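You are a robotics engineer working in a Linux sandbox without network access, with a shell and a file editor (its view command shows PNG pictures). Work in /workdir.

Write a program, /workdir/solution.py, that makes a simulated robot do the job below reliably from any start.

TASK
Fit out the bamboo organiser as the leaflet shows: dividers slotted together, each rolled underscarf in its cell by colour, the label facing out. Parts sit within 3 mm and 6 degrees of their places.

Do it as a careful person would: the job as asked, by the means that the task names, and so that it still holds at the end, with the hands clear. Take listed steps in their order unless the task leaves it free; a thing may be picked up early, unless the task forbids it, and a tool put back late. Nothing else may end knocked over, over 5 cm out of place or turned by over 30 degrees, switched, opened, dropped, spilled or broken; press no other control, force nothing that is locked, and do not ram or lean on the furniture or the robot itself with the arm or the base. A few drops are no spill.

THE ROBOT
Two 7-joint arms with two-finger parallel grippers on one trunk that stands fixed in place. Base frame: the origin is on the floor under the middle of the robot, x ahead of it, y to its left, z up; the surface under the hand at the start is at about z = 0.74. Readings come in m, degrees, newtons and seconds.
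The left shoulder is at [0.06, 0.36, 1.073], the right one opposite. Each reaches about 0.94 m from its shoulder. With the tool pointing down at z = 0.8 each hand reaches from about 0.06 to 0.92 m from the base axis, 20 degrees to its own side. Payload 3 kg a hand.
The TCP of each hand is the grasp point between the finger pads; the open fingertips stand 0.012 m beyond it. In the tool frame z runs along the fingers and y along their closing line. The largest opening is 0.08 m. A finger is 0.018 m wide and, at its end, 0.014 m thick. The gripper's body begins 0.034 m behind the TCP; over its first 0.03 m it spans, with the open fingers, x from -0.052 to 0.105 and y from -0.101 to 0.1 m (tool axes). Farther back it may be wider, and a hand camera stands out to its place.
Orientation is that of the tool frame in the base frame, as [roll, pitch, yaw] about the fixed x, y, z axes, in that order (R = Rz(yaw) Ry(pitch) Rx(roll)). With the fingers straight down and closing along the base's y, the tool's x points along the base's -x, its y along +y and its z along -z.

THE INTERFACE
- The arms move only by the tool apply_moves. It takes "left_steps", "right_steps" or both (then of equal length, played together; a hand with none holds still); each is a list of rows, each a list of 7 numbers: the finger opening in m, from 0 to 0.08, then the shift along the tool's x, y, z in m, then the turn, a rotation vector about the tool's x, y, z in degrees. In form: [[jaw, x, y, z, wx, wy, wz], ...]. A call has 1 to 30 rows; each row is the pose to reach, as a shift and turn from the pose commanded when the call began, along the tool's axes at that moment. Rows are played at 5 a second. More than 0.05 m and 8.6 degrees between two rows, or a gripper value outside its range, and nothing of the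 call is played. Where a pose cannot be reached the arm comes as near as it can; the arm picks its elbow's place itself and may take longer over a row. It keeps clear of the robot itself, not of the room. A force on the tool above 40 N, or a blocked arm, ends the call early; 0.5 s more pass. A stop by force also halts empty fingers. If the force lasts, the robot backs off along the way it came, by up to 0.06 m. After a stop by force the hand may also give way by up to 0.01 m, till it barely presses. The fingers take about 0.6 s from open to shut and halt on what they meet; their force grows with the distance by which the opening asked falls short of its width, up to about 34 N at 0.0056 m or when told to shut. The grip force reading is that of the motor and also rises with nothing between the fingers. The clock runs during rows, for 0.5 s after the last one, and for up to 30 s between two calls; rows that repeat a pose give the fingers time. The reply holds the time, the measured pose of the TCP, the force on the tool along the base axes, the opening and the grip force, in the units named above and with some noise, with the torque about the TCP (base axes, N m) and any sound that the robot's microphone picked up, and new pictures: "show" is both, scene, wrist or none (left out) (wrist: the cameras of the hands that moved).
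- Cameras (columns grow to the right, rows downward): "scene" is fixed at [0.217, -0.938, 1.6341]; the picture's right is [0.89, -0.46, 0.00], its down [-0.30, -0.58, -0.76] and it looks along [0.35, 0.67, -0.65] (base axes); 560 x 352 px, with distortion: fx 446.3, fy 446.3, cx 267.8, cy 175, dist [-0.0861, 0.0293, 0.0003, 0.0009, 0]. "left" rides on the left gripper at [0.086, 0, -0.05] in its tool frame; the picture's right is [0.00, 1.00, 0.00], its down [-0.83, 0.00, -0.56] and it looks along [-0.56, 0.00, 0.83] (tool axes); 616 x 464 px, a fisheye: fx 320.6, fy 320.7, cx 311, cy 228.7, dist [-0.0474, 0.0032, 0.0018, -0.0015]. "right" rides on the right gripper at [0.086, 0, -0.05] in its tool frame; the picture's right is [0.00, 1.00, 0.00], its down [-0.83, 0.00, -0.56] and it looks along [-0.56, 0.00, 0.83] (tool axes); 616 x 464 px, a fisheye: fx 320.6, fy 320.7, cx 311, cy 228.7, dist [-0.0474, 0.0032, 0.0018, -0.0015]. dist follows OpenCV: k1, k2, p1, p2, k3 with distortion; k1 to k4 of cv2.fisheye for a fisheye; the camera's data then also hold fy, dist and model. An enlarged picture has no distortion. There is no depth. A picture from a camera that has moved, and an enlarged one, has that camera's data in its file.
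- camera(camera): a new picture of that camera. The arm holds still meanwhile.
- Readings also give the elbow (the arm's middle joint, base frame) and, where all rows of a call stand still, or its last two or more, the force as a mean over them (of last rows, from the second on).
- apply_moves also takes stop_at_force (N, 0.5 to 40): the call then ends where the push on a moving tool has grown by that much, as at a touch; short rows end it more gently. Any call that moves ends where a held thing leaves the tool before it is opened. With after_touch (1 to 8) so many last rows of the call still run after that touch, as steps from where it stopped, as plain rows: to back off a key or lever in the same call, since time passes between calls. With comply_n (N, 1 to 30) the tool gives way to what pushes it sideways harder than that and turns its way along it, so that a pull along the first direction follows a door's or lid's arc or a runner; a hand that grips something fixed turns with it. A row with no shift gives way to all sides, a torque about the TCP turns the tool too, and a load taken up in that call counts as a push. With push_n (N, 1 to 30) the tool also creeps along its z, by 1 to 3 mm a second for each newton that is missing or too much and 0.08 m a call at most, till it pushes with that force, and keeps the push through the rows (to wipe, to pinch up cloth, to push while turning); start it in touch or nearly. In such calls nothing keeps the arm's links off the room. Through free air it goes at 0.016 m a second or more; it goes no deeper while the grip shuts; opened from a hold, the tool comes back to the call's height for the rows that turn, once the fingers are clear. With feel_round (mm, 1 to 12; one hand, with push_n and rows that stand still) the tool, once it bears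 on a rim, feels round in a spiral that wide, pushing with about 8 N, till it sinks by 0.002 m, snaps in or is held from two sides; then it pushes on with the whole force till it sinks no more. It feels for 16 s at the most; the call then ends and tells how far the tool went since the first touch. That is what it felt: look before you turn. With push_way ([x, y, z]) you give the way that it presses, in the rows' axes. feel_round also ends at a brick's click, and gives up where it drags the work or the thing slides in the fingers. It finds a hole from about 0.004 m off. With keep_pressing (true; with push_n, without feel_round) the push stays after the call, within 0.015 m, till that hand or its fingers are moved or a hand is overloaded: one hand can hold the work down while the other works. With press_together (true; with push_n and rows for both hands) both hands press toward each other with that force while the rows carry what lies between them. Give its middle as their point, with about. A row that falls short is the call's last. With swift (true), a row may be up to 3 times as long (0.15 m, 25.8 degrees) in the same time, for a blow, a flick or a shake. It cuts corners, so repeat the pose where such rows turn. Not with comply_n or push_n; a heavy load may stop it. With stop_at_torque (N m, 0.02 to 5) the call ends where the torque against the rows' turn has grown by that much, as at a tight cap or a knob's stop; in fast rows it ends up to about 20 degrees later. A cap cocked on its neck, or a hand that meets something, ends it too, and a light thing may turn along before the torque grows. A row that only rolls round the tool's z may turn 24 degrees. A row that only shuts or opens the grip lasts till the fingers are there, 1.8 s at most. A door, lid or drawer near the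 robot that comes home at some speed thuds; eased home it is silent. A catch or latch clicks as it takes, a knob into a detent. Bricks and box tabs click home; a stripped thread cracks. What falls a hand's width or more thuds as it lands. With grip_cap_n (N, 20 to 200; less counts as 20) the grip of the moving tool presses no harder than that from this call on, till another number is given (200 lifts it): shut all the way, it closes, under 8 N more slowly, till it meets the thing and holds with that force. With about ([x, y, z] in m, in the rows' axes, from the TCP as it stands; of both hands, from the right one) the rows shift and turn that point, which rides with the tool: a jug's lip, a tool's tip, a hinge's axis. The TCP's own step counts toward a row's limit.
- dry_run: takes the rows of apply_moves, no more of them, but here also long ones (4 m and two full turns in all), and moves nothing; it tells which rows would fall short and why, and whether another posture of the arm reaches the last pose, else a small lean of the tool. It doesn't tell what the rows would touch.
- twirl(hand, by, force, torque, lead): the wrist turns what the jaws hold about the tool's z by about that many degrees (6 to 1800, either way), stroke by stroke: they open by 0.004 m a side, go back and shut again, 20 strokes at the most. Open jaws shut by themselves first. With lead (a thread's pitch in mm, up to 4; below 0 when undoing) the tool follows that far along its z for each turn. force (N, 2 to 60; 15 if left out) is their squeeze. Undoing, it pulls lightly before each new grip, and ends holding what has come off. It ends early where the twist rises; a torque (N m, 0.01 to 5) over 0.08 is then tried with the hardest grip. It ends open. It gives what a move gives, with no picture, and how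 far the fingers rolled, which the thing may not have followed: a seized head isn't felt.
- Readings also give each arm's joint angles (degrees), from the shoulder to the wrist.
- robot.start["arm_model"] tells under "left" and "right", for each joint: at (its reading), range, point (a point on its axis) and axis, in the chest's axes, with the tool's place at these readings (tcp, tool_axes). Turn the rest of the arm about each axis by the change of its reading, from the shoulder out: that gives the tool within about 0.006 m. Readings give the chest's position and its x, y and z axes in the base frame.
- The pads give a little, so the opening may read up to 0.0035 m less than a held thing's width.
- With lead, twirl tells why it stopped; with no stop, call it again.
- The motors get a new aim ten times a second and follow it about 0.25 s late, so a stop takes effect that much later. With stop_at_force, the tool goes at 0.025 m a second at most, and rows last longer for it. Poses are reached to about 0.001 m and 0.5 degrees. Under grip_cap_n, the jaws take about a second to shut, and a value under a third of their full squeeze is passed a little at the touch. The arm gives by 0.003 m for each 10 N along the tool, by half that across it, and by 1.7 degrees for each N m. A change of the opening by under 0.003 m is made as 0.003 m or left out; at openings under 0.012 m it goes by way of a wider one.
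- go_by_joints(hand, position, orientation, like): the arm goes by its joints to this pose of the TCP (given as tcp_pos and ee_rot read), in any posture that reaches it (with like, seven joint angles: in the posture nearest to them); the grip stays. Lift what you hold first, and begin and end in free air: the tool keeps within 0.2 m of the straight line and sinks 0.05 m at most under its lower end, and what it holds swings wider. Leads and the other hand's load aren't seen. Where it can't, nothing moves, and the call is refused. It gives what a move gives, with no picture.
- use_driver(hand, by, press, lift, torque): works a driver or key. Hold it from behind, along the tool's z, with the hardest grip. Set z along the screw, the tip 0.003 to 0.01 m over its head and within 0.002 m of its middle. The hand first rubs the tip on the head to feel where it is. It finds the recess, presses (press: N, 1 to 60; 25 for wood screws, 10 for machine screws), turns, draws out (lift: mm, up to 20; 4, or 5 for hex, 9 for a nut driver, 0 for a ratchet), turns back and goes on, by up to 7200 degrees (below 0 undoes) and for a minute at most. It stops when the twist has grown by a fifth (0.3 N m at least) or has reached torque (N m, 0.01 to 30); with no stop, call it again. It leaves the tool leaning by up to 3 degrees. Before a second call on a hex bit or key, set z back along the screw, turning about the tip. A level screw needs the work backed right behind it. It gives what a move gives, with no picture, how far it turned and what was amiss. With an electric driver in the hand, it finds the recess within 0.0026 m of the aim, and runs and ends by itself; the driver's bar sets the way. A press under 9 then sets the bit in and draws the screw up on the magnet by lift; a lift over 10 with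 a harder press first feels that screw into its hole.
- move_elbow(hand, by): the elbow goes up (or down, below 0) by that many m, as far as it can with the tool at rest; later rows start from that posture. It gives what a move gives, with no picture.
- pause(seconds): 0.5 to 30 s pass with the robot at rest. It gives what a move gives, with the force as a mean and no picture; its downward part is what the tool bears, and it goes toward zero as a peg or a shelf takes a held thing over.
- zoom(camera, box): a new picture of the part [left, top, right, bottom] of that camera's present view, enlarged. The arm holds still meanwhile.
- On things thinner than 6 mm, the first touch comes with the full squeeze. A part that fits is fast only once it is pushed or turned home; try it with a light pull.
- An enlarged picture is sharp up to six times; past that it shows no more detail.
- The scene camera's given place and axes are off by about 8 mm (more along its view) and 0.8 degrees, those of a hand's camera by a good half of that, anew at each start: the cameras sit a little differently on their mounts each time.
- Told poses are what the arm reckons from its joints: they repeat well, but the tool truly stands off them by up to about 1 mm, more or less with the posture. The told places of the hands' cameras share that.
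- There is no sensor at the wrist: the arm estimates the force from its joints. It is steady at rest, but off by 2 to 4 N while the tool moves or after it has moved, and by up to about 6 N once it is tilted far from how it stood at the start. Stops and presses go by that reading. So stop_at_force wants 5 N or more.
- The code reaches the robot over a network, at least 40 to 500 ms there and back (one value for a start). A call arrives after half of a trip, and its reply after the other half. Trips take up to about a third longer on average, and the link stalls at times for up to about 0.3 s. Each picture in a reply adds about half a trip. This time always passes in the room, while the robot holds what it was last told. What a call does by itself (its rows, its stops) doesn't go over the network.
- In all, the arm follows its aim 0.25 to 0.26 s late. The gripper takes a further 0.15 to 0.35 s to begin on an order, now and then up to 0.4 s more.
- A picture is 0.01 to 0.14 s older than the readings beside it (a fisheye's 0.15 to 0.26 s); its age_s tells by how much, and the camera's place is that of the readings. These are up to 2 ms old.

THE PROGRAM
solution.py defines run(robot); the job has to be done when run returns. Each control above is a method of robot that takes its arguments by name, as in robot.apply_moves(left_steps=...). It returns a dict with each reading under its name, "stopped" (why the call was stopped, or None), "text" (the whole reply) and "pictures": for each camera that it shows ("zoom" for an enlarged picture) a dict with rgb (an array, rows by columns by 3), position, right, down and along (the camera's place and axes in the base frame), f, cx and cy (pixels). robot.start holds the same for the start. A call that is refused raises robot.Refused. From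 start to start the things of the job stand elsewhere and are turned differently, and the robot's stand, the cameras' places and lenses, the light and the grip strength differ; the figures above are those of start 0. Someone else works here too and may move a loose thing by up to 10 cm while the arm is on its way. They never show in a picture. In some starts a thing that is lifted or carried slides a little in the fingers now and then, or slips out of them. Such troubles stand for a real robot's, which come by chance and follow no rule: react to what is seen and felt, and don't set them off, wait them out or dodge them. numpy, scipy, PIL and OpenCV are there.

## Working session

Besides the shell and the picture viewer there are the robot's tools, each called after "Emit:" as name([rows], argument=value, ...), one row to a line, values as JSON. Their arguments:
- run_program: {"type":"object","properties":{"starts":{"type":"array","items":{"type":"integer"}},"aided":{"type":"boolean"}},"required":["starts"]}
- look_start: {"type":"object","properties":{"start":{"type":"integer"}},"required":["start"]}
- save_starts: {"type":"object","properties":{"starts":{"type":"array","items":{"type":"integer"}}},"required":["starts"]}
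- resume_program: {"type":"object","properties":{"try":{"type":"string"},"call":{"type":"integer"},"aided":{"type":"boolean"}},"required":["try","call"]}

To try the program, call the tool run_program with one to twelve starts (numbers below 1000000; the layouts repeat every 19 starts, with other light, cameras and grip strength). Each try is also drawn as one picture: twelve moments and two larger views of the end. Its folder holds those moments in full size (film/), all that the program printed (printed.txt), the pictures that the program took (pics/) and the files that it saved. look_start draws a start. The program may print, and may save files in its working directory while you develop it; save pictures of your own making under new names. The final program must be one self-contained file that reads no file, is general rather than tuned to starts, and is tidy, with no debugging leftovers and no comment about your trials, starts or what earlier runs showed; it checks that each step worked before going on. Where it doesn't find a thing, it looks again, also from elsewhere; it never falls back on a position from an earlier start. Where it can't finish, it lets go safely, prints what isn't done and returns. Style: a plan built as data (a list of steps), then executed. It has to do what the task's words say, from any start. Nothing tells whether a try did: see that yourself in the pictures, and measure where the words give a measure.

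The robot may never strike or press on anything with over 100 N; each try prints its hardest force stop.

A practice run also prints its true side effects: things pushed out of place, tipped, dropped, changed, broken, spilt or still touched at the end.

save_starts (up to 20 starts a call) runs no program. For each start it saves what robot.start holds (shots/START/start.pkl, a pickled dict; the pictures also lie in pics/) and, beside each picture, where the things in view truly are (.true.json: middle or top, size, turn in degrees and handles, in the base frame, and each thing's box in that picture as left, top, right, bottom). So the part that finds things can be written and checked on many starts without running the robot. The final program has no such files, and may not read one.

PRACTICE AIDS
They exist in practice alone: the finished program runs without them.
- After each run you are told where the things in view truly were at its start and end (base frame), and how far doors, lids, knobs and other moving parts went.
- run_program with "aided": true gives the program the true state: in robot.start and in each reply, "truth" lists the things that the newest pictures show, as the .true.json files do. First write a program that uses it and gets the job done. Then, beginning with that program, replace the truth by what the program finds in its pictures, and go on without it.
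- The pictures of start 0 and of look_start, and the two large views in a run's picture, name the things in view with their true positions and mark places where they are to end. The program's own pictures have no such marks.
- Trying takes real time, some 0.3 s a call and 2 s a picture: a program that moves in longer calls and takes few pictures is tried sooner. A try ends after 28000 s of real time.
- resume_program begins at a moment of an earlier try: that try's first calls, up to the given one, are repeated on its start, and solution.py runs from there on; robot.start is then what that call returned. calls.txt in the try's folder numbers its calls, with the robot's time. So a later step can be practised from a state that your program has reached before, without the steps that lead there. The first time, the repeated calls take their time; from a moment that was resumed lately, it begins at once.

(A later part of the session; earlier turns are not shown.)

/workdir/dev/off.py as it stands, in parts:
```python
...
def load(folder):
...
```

```bash
cd /workdir; sed -n 1330,1742p solution.py
```

```text
    def ways(self, part, goal):
        """Legs toward the goal. Where no hand has room at the part, it is dragged out or one beside it is set aside."""
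        def distance(other):
            return norm((other.pose - part.pose)[:2, 3])

        others = [other for other in self.table.parts.values()
                  if other is not part and other.home is not self.table.box and other.kind is not LABEL]
        aside = [other for other in others if self.table.holder(other)]
        if not aside and (starts := self.starts(part)):
            yield self.to_goal(starts, goal)
        if not aside and not self.table.holder(part):
            if part.kind in (LONG, SHORT) and abs(part.pose[2, 1]) > 0.7:
                yield from self.drags(part)
            aside = [other for other in sorted(others, key=distance) if distance(other) < ELBOW_ROOM]
        for other in aside:
            yield self.to_poses(self.starts(other), self.free_spots(other, frame(), part), "spot")

    def free_spots(self, part, turned, away_from=None):
        """The handiest poses for the part on the free table between the arms."""
        poses = frames(range(400, 681, 40), range(-200, 241, 40), TABLE - part.kind.underside(turned), 0, 0, 0) @ turned
        for shunned in self.blocked_spots[-2:] + ([away_from.pose] if away_from else []):
            poses = poses[norm((poses - shunned)[:, :2, 3], axis=1) > ELBOW_ROOM + 10]
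        gaps = part.kind.solid.gaps(poses, self.table.fixtures[1:] + self.table.solids(part), 100)
        order = np.argsort(norm(poses[:, :2, 3] - [500, 0], axis=1) / 6 - gaps)
        return poses[order[gaps[order] > 20][:6]]

    @contextmanager
    def keeping_above(self, height):
        """Meanwhile, routes keep over this height, whatever may stand on the table."""
        self.ceiling = [Solid.blocks((150, 1400, -1200, 900, TABLE, height))]
        try:
            yield
        finally:
            self.ceiling = []


# ---------------------------------------------------------------- the job

TOLERANCE = 2.5
SLIDE = 13.0
LABEL_DROP = 14.0


class Job:
    def __init__(self, robot):
        link = Link(robot)
        self.left, self.right = self.arms = Arm(link, "left"), Arm(link, "right")
        self.table = Table(self.arms)
        self.planner = Planner(self.table)
        self.fresh_views = [View(robot.start["pictures"][arm.side], arm) for arm in self.arms]
        self.surveys = 0

    def use(self, arm):
        """Send the other arm out of the way."""
        for other in self.arms:
            if other is not arm and norm(other.pose - other.rest) > 10:
                self.planner.travel(other, other.rest)
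        return arm

    def survey(self):
        """Find all things and how the cameras sit. Each new survey looks from other places."""
        table, again = self.table, self.surveys
        views, self.fresh_views, self.surveys = self.fresh_views, [], again + 1
        for thing in table.things():
            thing.sure = False
        with self.planner.keeping_above(CARRY_HEIGHT):
            for arm, spots in ((self.right, [(400, -260), (680, -260), (660, -40), (400, -40)]),
                               (self.left, [(540, 110), (560, 330)])):
                self.use(arm)
                for x, y in spots:
                    arm.sweep(frame(x - 25 * again, y - 20 * again, 1025 + 15 * again))
                    views.append(arm.look())
            table.find_box(views_by(self.left, views))
            table.find_fixtures(views)
            middle, yaw = transform(table.box.pose, [0, 0, RIM]), numbers(table.box.pose)[3] + 20 * again
            from_left = [(yaw + 90, 36, 220), (yaw - 90, 36, 220), (yaw, 6, 200), (yaw + 180, 14, 190)]
            from_right = [(-30, 20, 200), (30, 36, 230), (120, 10, 200)]
            for arm, trust, wishes in ((self.left, 20, from_left), (self.right, 1, from_right)):
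                for wish in sorted(wishes, key=lambda wish: arm.numbers(frame(*middle, wish[0]))[3]):
                    views += self.planner.look_at(self.use(arm), middle, *wish)
                table.calibrate(arm, views_by(arm, views), trust)
        table.find_fixtures(views)
        table.find_rolls(views)
        table.find_rack(views_by(self.left, views))
        table.find_holder(views)

    def look_round(self, middle):
        """Views of a spot on the table from four sides, by the nearer hand."""
        arm, target = self.table.nearer_arm(middle), np.r_[middle, TABLE + 20]
        with self.planner.keeping_above(CARRY_HEIGHT + 35):
            views = [view for turn, lean in ((0, 8), (80, 28), (-80, 28), (0, 34))
                     for view in self.planner.look_at(self.use(arm), target, arm.bearing(target) + turn, lean, 240)]
        for view in views:
            self.table.review_rolls(view)
        return views

    def search(self, thing):
        """Look for a thing where it was last known, then round about. Weak evidence counts only the second time."""
        middles = thing.pose[:2, 3] + np.vstack([[0, 0], ring(200, 0, 6)[:6, :2]])
        for least, middle in product((0.1, 0.06), middles.clip((380, -380), (820, 400))):
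            views = self.look_round(middle)
            if len(views) > 2 and self.table.find_again(thing, views, middle, least):
                return
        raise Setback(f"the {thing.name} is nowhere to be seen")

    def find_strays(self):
        for stray in self.table.things(sure=False):
            self.search(stray)

    def take(self, part, arm, grip):
        """Take the part up from where it stands, or out of the other hand."""
        giver = self.table.holder(part)
        others = [hand_solid(giver.width + APPROACH).at(giver.pose)] if giver else []
        arm.jaw = opened = min(WIDEST, grip.width + APPROACH)
        for _ in range(3):
            cost, hand = self.planner.stance(arm, part, grip, part.pose[None], APPROACH, others)
            if cost == np.inf:
                raise Setback(f"there is no room to take the {part.name}")
            self.planner.travel(arm, hand @ frame(z=BACK_OFF))
            before = part.pose
            if not self.table.waits(part, arm.look()):
                raise Setback(f"the {part.name} is not where it was")
            if norm((part.pose - before)[:3, 3]) < 3:
                break
        hand = part.pose @ inv(before) @ hand if part.kind is not ROLL else frame(*(part.pose - before)[:3, 3]) @ hand
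        if not self.close_on(arm, hand, grip):
            arm.stay(opened)
            arm.move(hand @ frame(z=BACK_OFF), stride=10)
            part.sure = bool(giver)
            part.misses.append(grip)
            raise Setback(f"the fingers did not get hold of the {part.name}")
        in_hand = inv(arm.pose) @ hand @ frame(roll=grip.askew) @ inv(grip.pose)
        in_hand[1, 3] = 0
        arm.held, part.home = Hold(part, in_hand, grip.width), None
        if giver:
            self.let_go(giver)
            self.use(arm)
        else:
            arm.move(raised(arm.pose, CARRY_HEIGHT - part.kind.underside(part.pose)), stride=12)

    def close_on(self, arm, hand, grip):
        """Bring the open fingers to the hand's pose and shut them. True if they meet the grip's width."""
        if arm.move(hand @ frame(z=BACK_OFF * 0.7), hand @ frame(z=grip.deeper / 2), stride=5, guard=8):
            return False
        if grip.deeper:
            arm.move(hand @ frame(z=-grip.deeper), stride=1, guard=7)
        arm.stay(0)
        return -min(3.5, grip.width / 2) < arm.width - grip.width < 1.6

    def drag(self, part, arm, start, end):
        """Press the shut fingertips on a lying part and draw it along. It follows them only part of the way."""
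        arm.stay(0)
        self.planner.travel(arm, raised(start, 150))
        arm.set_elbow_up(arm.pose)
        self.planner.travel(arm, raised(start, CARRY_HEIGHT - TABLE))
        self.table.review_rolls(arm.look())
        part.sure = False
        if arm.move(raised(start, -6), stride=3, guard=7):
            arm.wipe(frame(*(end - start)[:2, 3]), 10)
            part.pose = frame(*(arm.pose - start)[:2, 3] / 2) @ part.pose
        arm.move(raised(arm.pose, CARRY_HEIGHT - TABLE), stride=8)

    def sight(self, arm):
        """Take a picture and see in it whether the box and the rolls still stand where they did."""
        view = arm.look()
        self.table.review_rolls(view)
        if not self.table.confirm(self.table.box, [view], BOX_CREEP):
            raise Setback("the box is not where it was")
        return view

    def hand_over(self, giver, hand, onward):
        held = giver.held
        self.planner.travel(giver, hand)
        held.part.pose, held.part.sure, held.doubtful = giver.pose @ held.pose, True, True
        self.take(held.part, onward.arm, onward.grip)

    def set_down(self, arm, hand):
        """Press what the hand holds onto the table, which levels it. If its hold was in doubt, so is its place."""
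        part, pose, doubtful = arm.held.part, hand @ arm.held.pose, arm.held.doubtful
        self.planner.travel(arm, raised(hand, CARRY_HEIGHT - TABLE))
        self.table.review_rolls(arm.look())
        guard = 8 if part.kind is ROLL else 14
        if arm.move(raised(hand, 25), stride=5, guard=guard):
            self.planner.blocked_spots.append(pose)
            raise Setback(f"something is in the way of the {part.name}")
        arm.move(raised(hand, -5), stride=2, guard=guard - 1)
        self.let_go(arm)
        part.pose, part.sure = pose, not doubtful

    def put_aside(self, arm):
        """Set what the hand holds down on a free spot, just as it hangs, if one can be reached."""
        held, turned = arm.held, arm.pose @ arm.held.pose
        turned[:3, 3] = 0
        cost, hand = self.planner.stance(arm, held.part, held.grip, self.planner.free_spots(held.part, turned), RELEASE)
        if cost < np.inf:
            held.doubtful = True
            self.set_down(self.use(arm), hand)

    def refit_hold(self, arm, view):
        """How a divider sits in the fingers; a slide or turn in them counts only where it is distinct."""
        def fitted(pose, *spreads):
            for spread in spreads:
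                pose, result = locate([view], arm.held.part.kind.outline, pose, spread, about=view.hand)
            return pose, result

        believed = arm.held.pose
        guesses = view.hand @ frame(z=range(0, -17, -2)) @ believed
        steady, *slides = (fitted(guess, (0, 1, 1, 0.5, 0, 0)) for guess in guesses)
        slid = best_fit(slides)
        starts = [guesses[0], slid[0]] if slid[1].support > steady[1].support + 0.1 else guesses[:1]
        pose, result = best_fit(fitted(start, (0.3, 1, 3, 0.7, 5, 0.5), (0.3, 0.5, 2, 0.4, 2, 0.3)) for start in starts)
        slide, swing = numbers(inv(view.hand) @ pose @ inv(believed))[[2, 4]]
        if abs(swing) < 2:
            pose, _ = fitted(view.hand @ frame(z=slide * (abs(slide) > 3)) @ believed, (0, 1, 0, 0.5, 0, 0))
        return inv(view.hand) @ pose if result.support > 0.45 else believed

    def put(self, arm, hand):
        """Carry the held part over the box and lower it into its place, which it has at that pose of the hand.
        A part that jams may push the box about, and a divider that jams turns in the fingers."""
        held, part, box = arm.held, arm.held.part, self.table.box
        kind, place = part.kind, inv(box.pose) @ hand @ held.pose
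        seat, side = kind.underside(place), np.sign(held.pose[0, 0])
        corner = frame(*kind.solid.halves[0, :3] * [side, 0, -1])

        def aim(height, along=0.0, across=0.0, tilt=0.0, sway=0.0):
            """The hand's pose with the part's far lower corner at that height over the table."""
            offset = frame(side * along, across) @ corner @ frame(yaw=sway, pitch=-side * tilt) @ inv(corner)
            return box.pose @ raised(place, height - seat) @ offset @ inv(held.pose)

        lower, attempts = {ROLL: (self.lower_roll, 5), LABEL: (self.lower_label, 5)}.get(kind, (self.lower_divider, 1))
        self.planner.travel(arm, aim(CARRY_HEIGHT - TABLE))
        for _ in range(attempts):
            if lower(arm, aim, seat, part.jams % 5):
                self.let_go(arm)
                self.check(part, arm)
                box.sure = not part.jams
                return
            part.jams += 1
            arm.move(raised(arm.pose, aim(CARRY_HEIGHT - TABLE)[2, 3] - arm.pose[2, 3]), stride=6)
        held.doubtful, box.sure = True, False
        raise Setback(f"the {part.name} does not go in")

    def lower_roll(self, arm, aim, seat, attempt):
        """True if the roll went down to its seat; it may hang lower in the fingers than it did."""
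        self.sight(arm)
        along = (0, 3, -3, 6, -6)[attempt]
        arm.move(aim(CARRY_HEIGHT - TABLE - 4, along))
        if not arm.move(aim(RIM - 12, along), aim(seat + SLIDE), stride=3, guard=8):
            arm.move(aim(seat - 3), stride=3, guard=8)
        return arm.pose[2, 3] - aim(seat)[2, 3] < SLIDE

    def lower_divider(self, arm, aim, seat, attempt):
        """Dip the far end between its ribs, keep it against the wall, and sway the near end down between its own.
        If that one catches, pushing on would wedge the divider in the box."""
        arm.held.pose = self.refit_hold(arm, self.sight(arm))
        across, more = ((0, 0), (0, 1), (0.8, 1), (-0.8, 1), (0, 3))[attempt]
        tilt = np.degrees(5.3 / arm.held.part.kind.solid.halves[0, 0])
        arm.move(aim(RIM + 12, -2.5 - more, across, tilt), stride=8)
        if arm.move(aim(RIM - 7, -2.5 - more, across, tilt), stride=2, guard=8):
            return False
        arm.move(aim(RIM - 7, 1.3 + more, across, tilt), stride=1, guard=10)
        unloaded = arm.reading("force")[2]
        sways = (aim(RIM - 7, 1.3 + more + i / 6, across, tilt * (1 - i / 9), 0.5 * (-1) ** i) for i in range(2, 8))
        level = aim(RIM - 8, 2.5 + more, across), aim(RIM - 11, 1.7 + more)
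        if arm.move(*sways, *level, stride=1, turn=0.7, guard=12) or arm.reading("force")[2] - unloaded > 3.5:
            return False
        arm.move(aim(seat - 3, 1.7 + more), stride=3, guard=8)
        return arm.pose[2, 3] - aim(seat)[2, 3] < SLIDE

    def lower_label(self, arm, aim, seat, attempt):
        """Rest the label on the wall, which levels it and tells its height. Then dip the corner under the
        fingers into the holder, draw it against the post there, and let the other corner follow. If that
        one catches, it turns upward in the fingers."""
        held = arm.held
        self.sight(arm)
        arm.move(aim(RIM + 22, 0, 5.5), stride=8)
        if not arm.move(aim(RIM - 12, 0, 5.5), stride=2, guard=9 + attempt):
            return False
        held.pose = inv(arm.pose) @ raised(arm.pose @ held.pose, aim(RIM)[2, 3] - arm.pose[2, 3])
        self.sight(arm)
        arm.move(aim(RIM + 4, 0, 5.5), aim(RIM + 4, -3, -2, 7), stride=4, turn=3)
        dip = aim(HOLDER + 5, -3, -2, 7), aim(HOLDER + 5, -3, 1.2, 7), aim(HOLDER - 4, -3, 1.2, 7)
        if arm.move(*dip, stride=1.5, guard=8):
            return False
        arm.move(aim(HOLDER - 4, 2 + attempt / 2, 1.2, 7), stride=1, guard=10)
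        unloaded = arm.reading("force")[2]
        caught = arm.move(aim(HOLDER - 5, 2 + attempt / 2, 1.2), aim(seat, 0.8, 0.4), stride=1, turn=1, guard=10)
        caught = caught or arm.reading("force")[2] - unloaded > 4.5
        if caught and arm.pose[2, 3] < aim(HOLDER - 6)[2, 3]:
            held.pose = frame(pitch=-5) @ held.pose
        return not caught

    def let_go(self, arm):
        held, arm.held = arm.held, None
        held.part.pose = arm.pose @ held.pose
        arm.stay(max(held.width + 9, 12.2))
        arm.move(arm.pose @ frame(z=BACK_OFF), stride=10)

    def check(self, part, arm):
        """Look whether the part sits in its place; a plate is also looked at from its side."""
        table, views = self.table, [arm.look()]
        if part.kind is not ROLL:
            goal = table.box.pose @ LEAFLET[part.name]
            facing = numbers(goal)[3] + 90
            if part.kind is not LABEL:
                facing = min(facing, facing + 180, key=lambda yaw: abs(wrap(yaw - arm.bearing(goal[:3, 3]))))
            views += self.planner.look_at(arm, goal[:3, 3], facing, 30, 170)
        part.sure = False
        if not (table.confirm(table.box, views, BOX_CREEP) and table.sits(part, views)):
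            raise Setback(f"the {part.name} is not seen to sit in its place")

    def fit_in(self, name):
        """Bring a part into its place, leg by leg, from wherever it is."""
        table, part = self.table, self.table.parts[name]
        for _ in range(16):
            self.find_strays()
            if part.home is table.box:
                return
            goal = raised(table.box.pose @ LEAFLET[name], LABEL_DROP * (part.kind is LABEL))
            way = next((way for way in self.planner.ways(part, goal) if way.cost < np.inf), None)
            if way is None:
                part.sure = False
                if table.holder(part):
                    self.put_aside(table.holder(part))
                raise Setback(f"neither hand can bring the {name} to its place")
            arm = self.use(way.arm)
            if way.then == "dragged":
                self.drag(part, arm, part.pose @ way.grip.pose, way.hand)
            elif not arm.held:
                self.take(way.part, arm, way.grip)
            elif way.then == "goal":
                self.put(arm, way.hand)
            elif way.then == "spot":
                self.set_down(arm, way.hand)
            else:
                self.hand_over(arm, way.hand, way.then)
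        raise Setback(f"the {name} comes no nearer to its place")

    def inspect(self):
        """Look the whole box over, and fit again what does not sit in its place."""
        table = self.table
        self.find_strays()
        middle = table.box.pose[:2, 3]
        views = self.look_round(middle)
        if not (views and table.find_again(table.box, views, middle)):
            raise Setback("the box is not where it was")
        for part in table.things(table.box, table.rack):
            table.sits(part, views, TOLERANCE)
        for name in LEAFLET:
            self.fit_in(name)

    def clear_hands(self):
        self.use(None)

    def withdraw(self):
        """Lift the hands straight up from among the things."""
        for arm in self.arms:
            arm.check_hold()
            if arm.pose[2, 3] < 895:
                arm.move(raised(arm.pose, 900 - arm.pose[2, 3]), stride=8)

    def give_up(self):
        """Set down what a hand still holds, on a free spot if it can be reached, and clear the hands."""
        for arm in self.arms:
            with suppress(Setback):
                self.withdraw()
                if arm.held:
                    self.put_aside(arm)
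            with suppress(Setback):
                if arm.held:
                    height = arm.held.part.kind.underside(arm.pose @ arm.held.pose) - TABLE
                    arm.move(raised(arm.pose, -height), stride=4, guard=8)
                    self.let_go(arm)
        with suppress(Setback):
            self.clear_hands()


@dataclass
class Step:
    name: str
    action: callable
    arguments: tuple = ()
    attempts: int = 3


PLAN = [Step("survey the table", Job.survey),
        *(Step(f"fit the {name}", Job.fit_in, (name,), 10) for name in LEAFLET),
        Step("inspect the organiser", Job.inspect),
        Step("clear the hands", Job.clear_hands)]


def carry_out(job, step):
    """True if the step worked in one of its attempts."""
    for attempt in range(step.attempts):
        try:
            if attempt:
                job.withdraw()
            step.action(job, *step.arguments)
            return True
        except Setback as setback:
            print(f"{step.name}: {setback}")
    return False


def run(robot):
    job = Job(robot)
    for index, step in enumerate(PLAN):
        if not carry_out(job, step):
            job.give_up()
            print("Not done:", "; ".join(step.name for step in PLAN[index:]))
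            return
    print("All parts are seen to sit in their places.")
```

```bash
cd /workdir; ls runs/059_start174; ls runs/059_start174/pics | tail -12; ls runs/059_start174/film; cat runs/059_start174/pics/$(ls runs/059_start174/pics | grep json | tail -1)
```

```text
calls.txt
film
film.png
pics
printed.txt
solution.py
278_left.json
278_left.png
280_left.json
280_left.png
284_right.json
284_right.png
286_right.json
286_right.png
289_right.json
289_right.png
291_right.json
291_right.png
00_0s.png
01_28s.png
02_54s.png
03_84s.png
04_111s.png
05_139s.png
06_182s.png
07_229s.png
08_285s.png
09_359s.png
10_447s.png
11_537s.png
{"position": [0.5548, -0.0254, 0.9605], "right": [-0.5577, 0.8301, -0.0004], "down": [0.5734, 0.3856, 0.7228], "along": [0.6002, 0.4028, -0.691], "f": 320.6, "cx": 311.0, "cy": 228.7, "fy": 320.7, "dist": [-0.0474, 0.0032, 0.0018, -0.0015], "model": "fisheye", "age_s": 0.22}
```

```bash
cd /workdir; cat > dev/endviews.py <<'E'
import sys,glob,json,numpy as np,cv2
def proj(c,P):
    R=np.array([c['right'],c['down'],c['along']]); q=(P-np.array(c['position']))@R.T
    r=np.hypot(q[...,0],q[...,1]); a=np.arctan2(r,q[...,2]); k=c['dist']
    d=a*(1+k[0]*a**2+k[1]*a**4+k[2]*a**6+k[3]*a**8)
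    return np.stack([q[...,0]/r*d*c['f']+c['cx'],q[...,1]/r*d*c['fy']+c['cy']],-1).astype(np.float32)
tiles=[]
for l in sys.stdin:
    run,x,y,yaw=l.split(); x,y,yaw=float(x)/1e3,float(y)/1e3,np.radians(float(yaw))
    R=np.array([[np.cos(yaw),-np.sin(yaw),0],[np.sin(yaw),np.cos(yaw),0],[0,0,1]]); o=np.array([x,y,0])+R@[0,.003,0]
    fs=sorted(glob.glob(f'runs/{run}/pics/*.json'),key=lambda f:int(f.split('/')[-1].split('_')[0]))[-6:]
    cs=[(json.load(open(f)),cv2.imread(f[:-4]+'png')) for f in fs]
    u,v=np.meshgrid(np.linspace(-.115,.115,300),np.linspace(.1,-.11,270))
    c,im=min(cs[-4:],key=lambda p:np.hypot(*(np.array(p[0]['position'])-o)[:2]))
    top=cv2.remap(im,proj(c,np.stack([u,v,0*u+.812],-1)@R.T+o),None,cv2.INTER_CUBIC)
    u,v=np.meshgrid(np.linspace(-.06,.06,300),np.linspace(.805,.742,158))
    L=o+R@[0,-.0903,.775]
    def sq(p):
        d=np.array(p[0]['position'])-L; return (d@R[:,1])/np.linalg.norm(d)
    c,im=min(cs,key=sq)
    lab=cv2.remap(im,proj(c,np.stack([u,0*u-.091,v],-1)@R.T+o),None,cv2.INTER_CUBIC)
    t=np.vstack([top,lab]); t=np.clip(t*(120/t.mean()),0,255).astype(np.uint8)
    cv2.putText(t,run[-3:],(2,14),0,.5,(0,255,255),1); tiles.append(t)
while len(tiles)%4: tiles.append(0*tiles[0])
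cv2.imwrite('/tmp/m.png',np.vstack([np.hstack(tiles[i:i+4]) for i in range(0,len(tiles),4)]))
E
python dev/endviews.py <<'E'
059_start174 666 48 -14
059_start175 713 121 -76
059_start176 714 65 -24
059_start177 708 50 150
059_start178 616 148 81
059_start179 718 153 -86
059_start180 637 28 -102
059_start181 736 69 -19
059_start182 561 47 107
059_start183 662 69 170
059_start184 675 61 82
059_start185 663 106 -100
E
```

```text
(no output)
```

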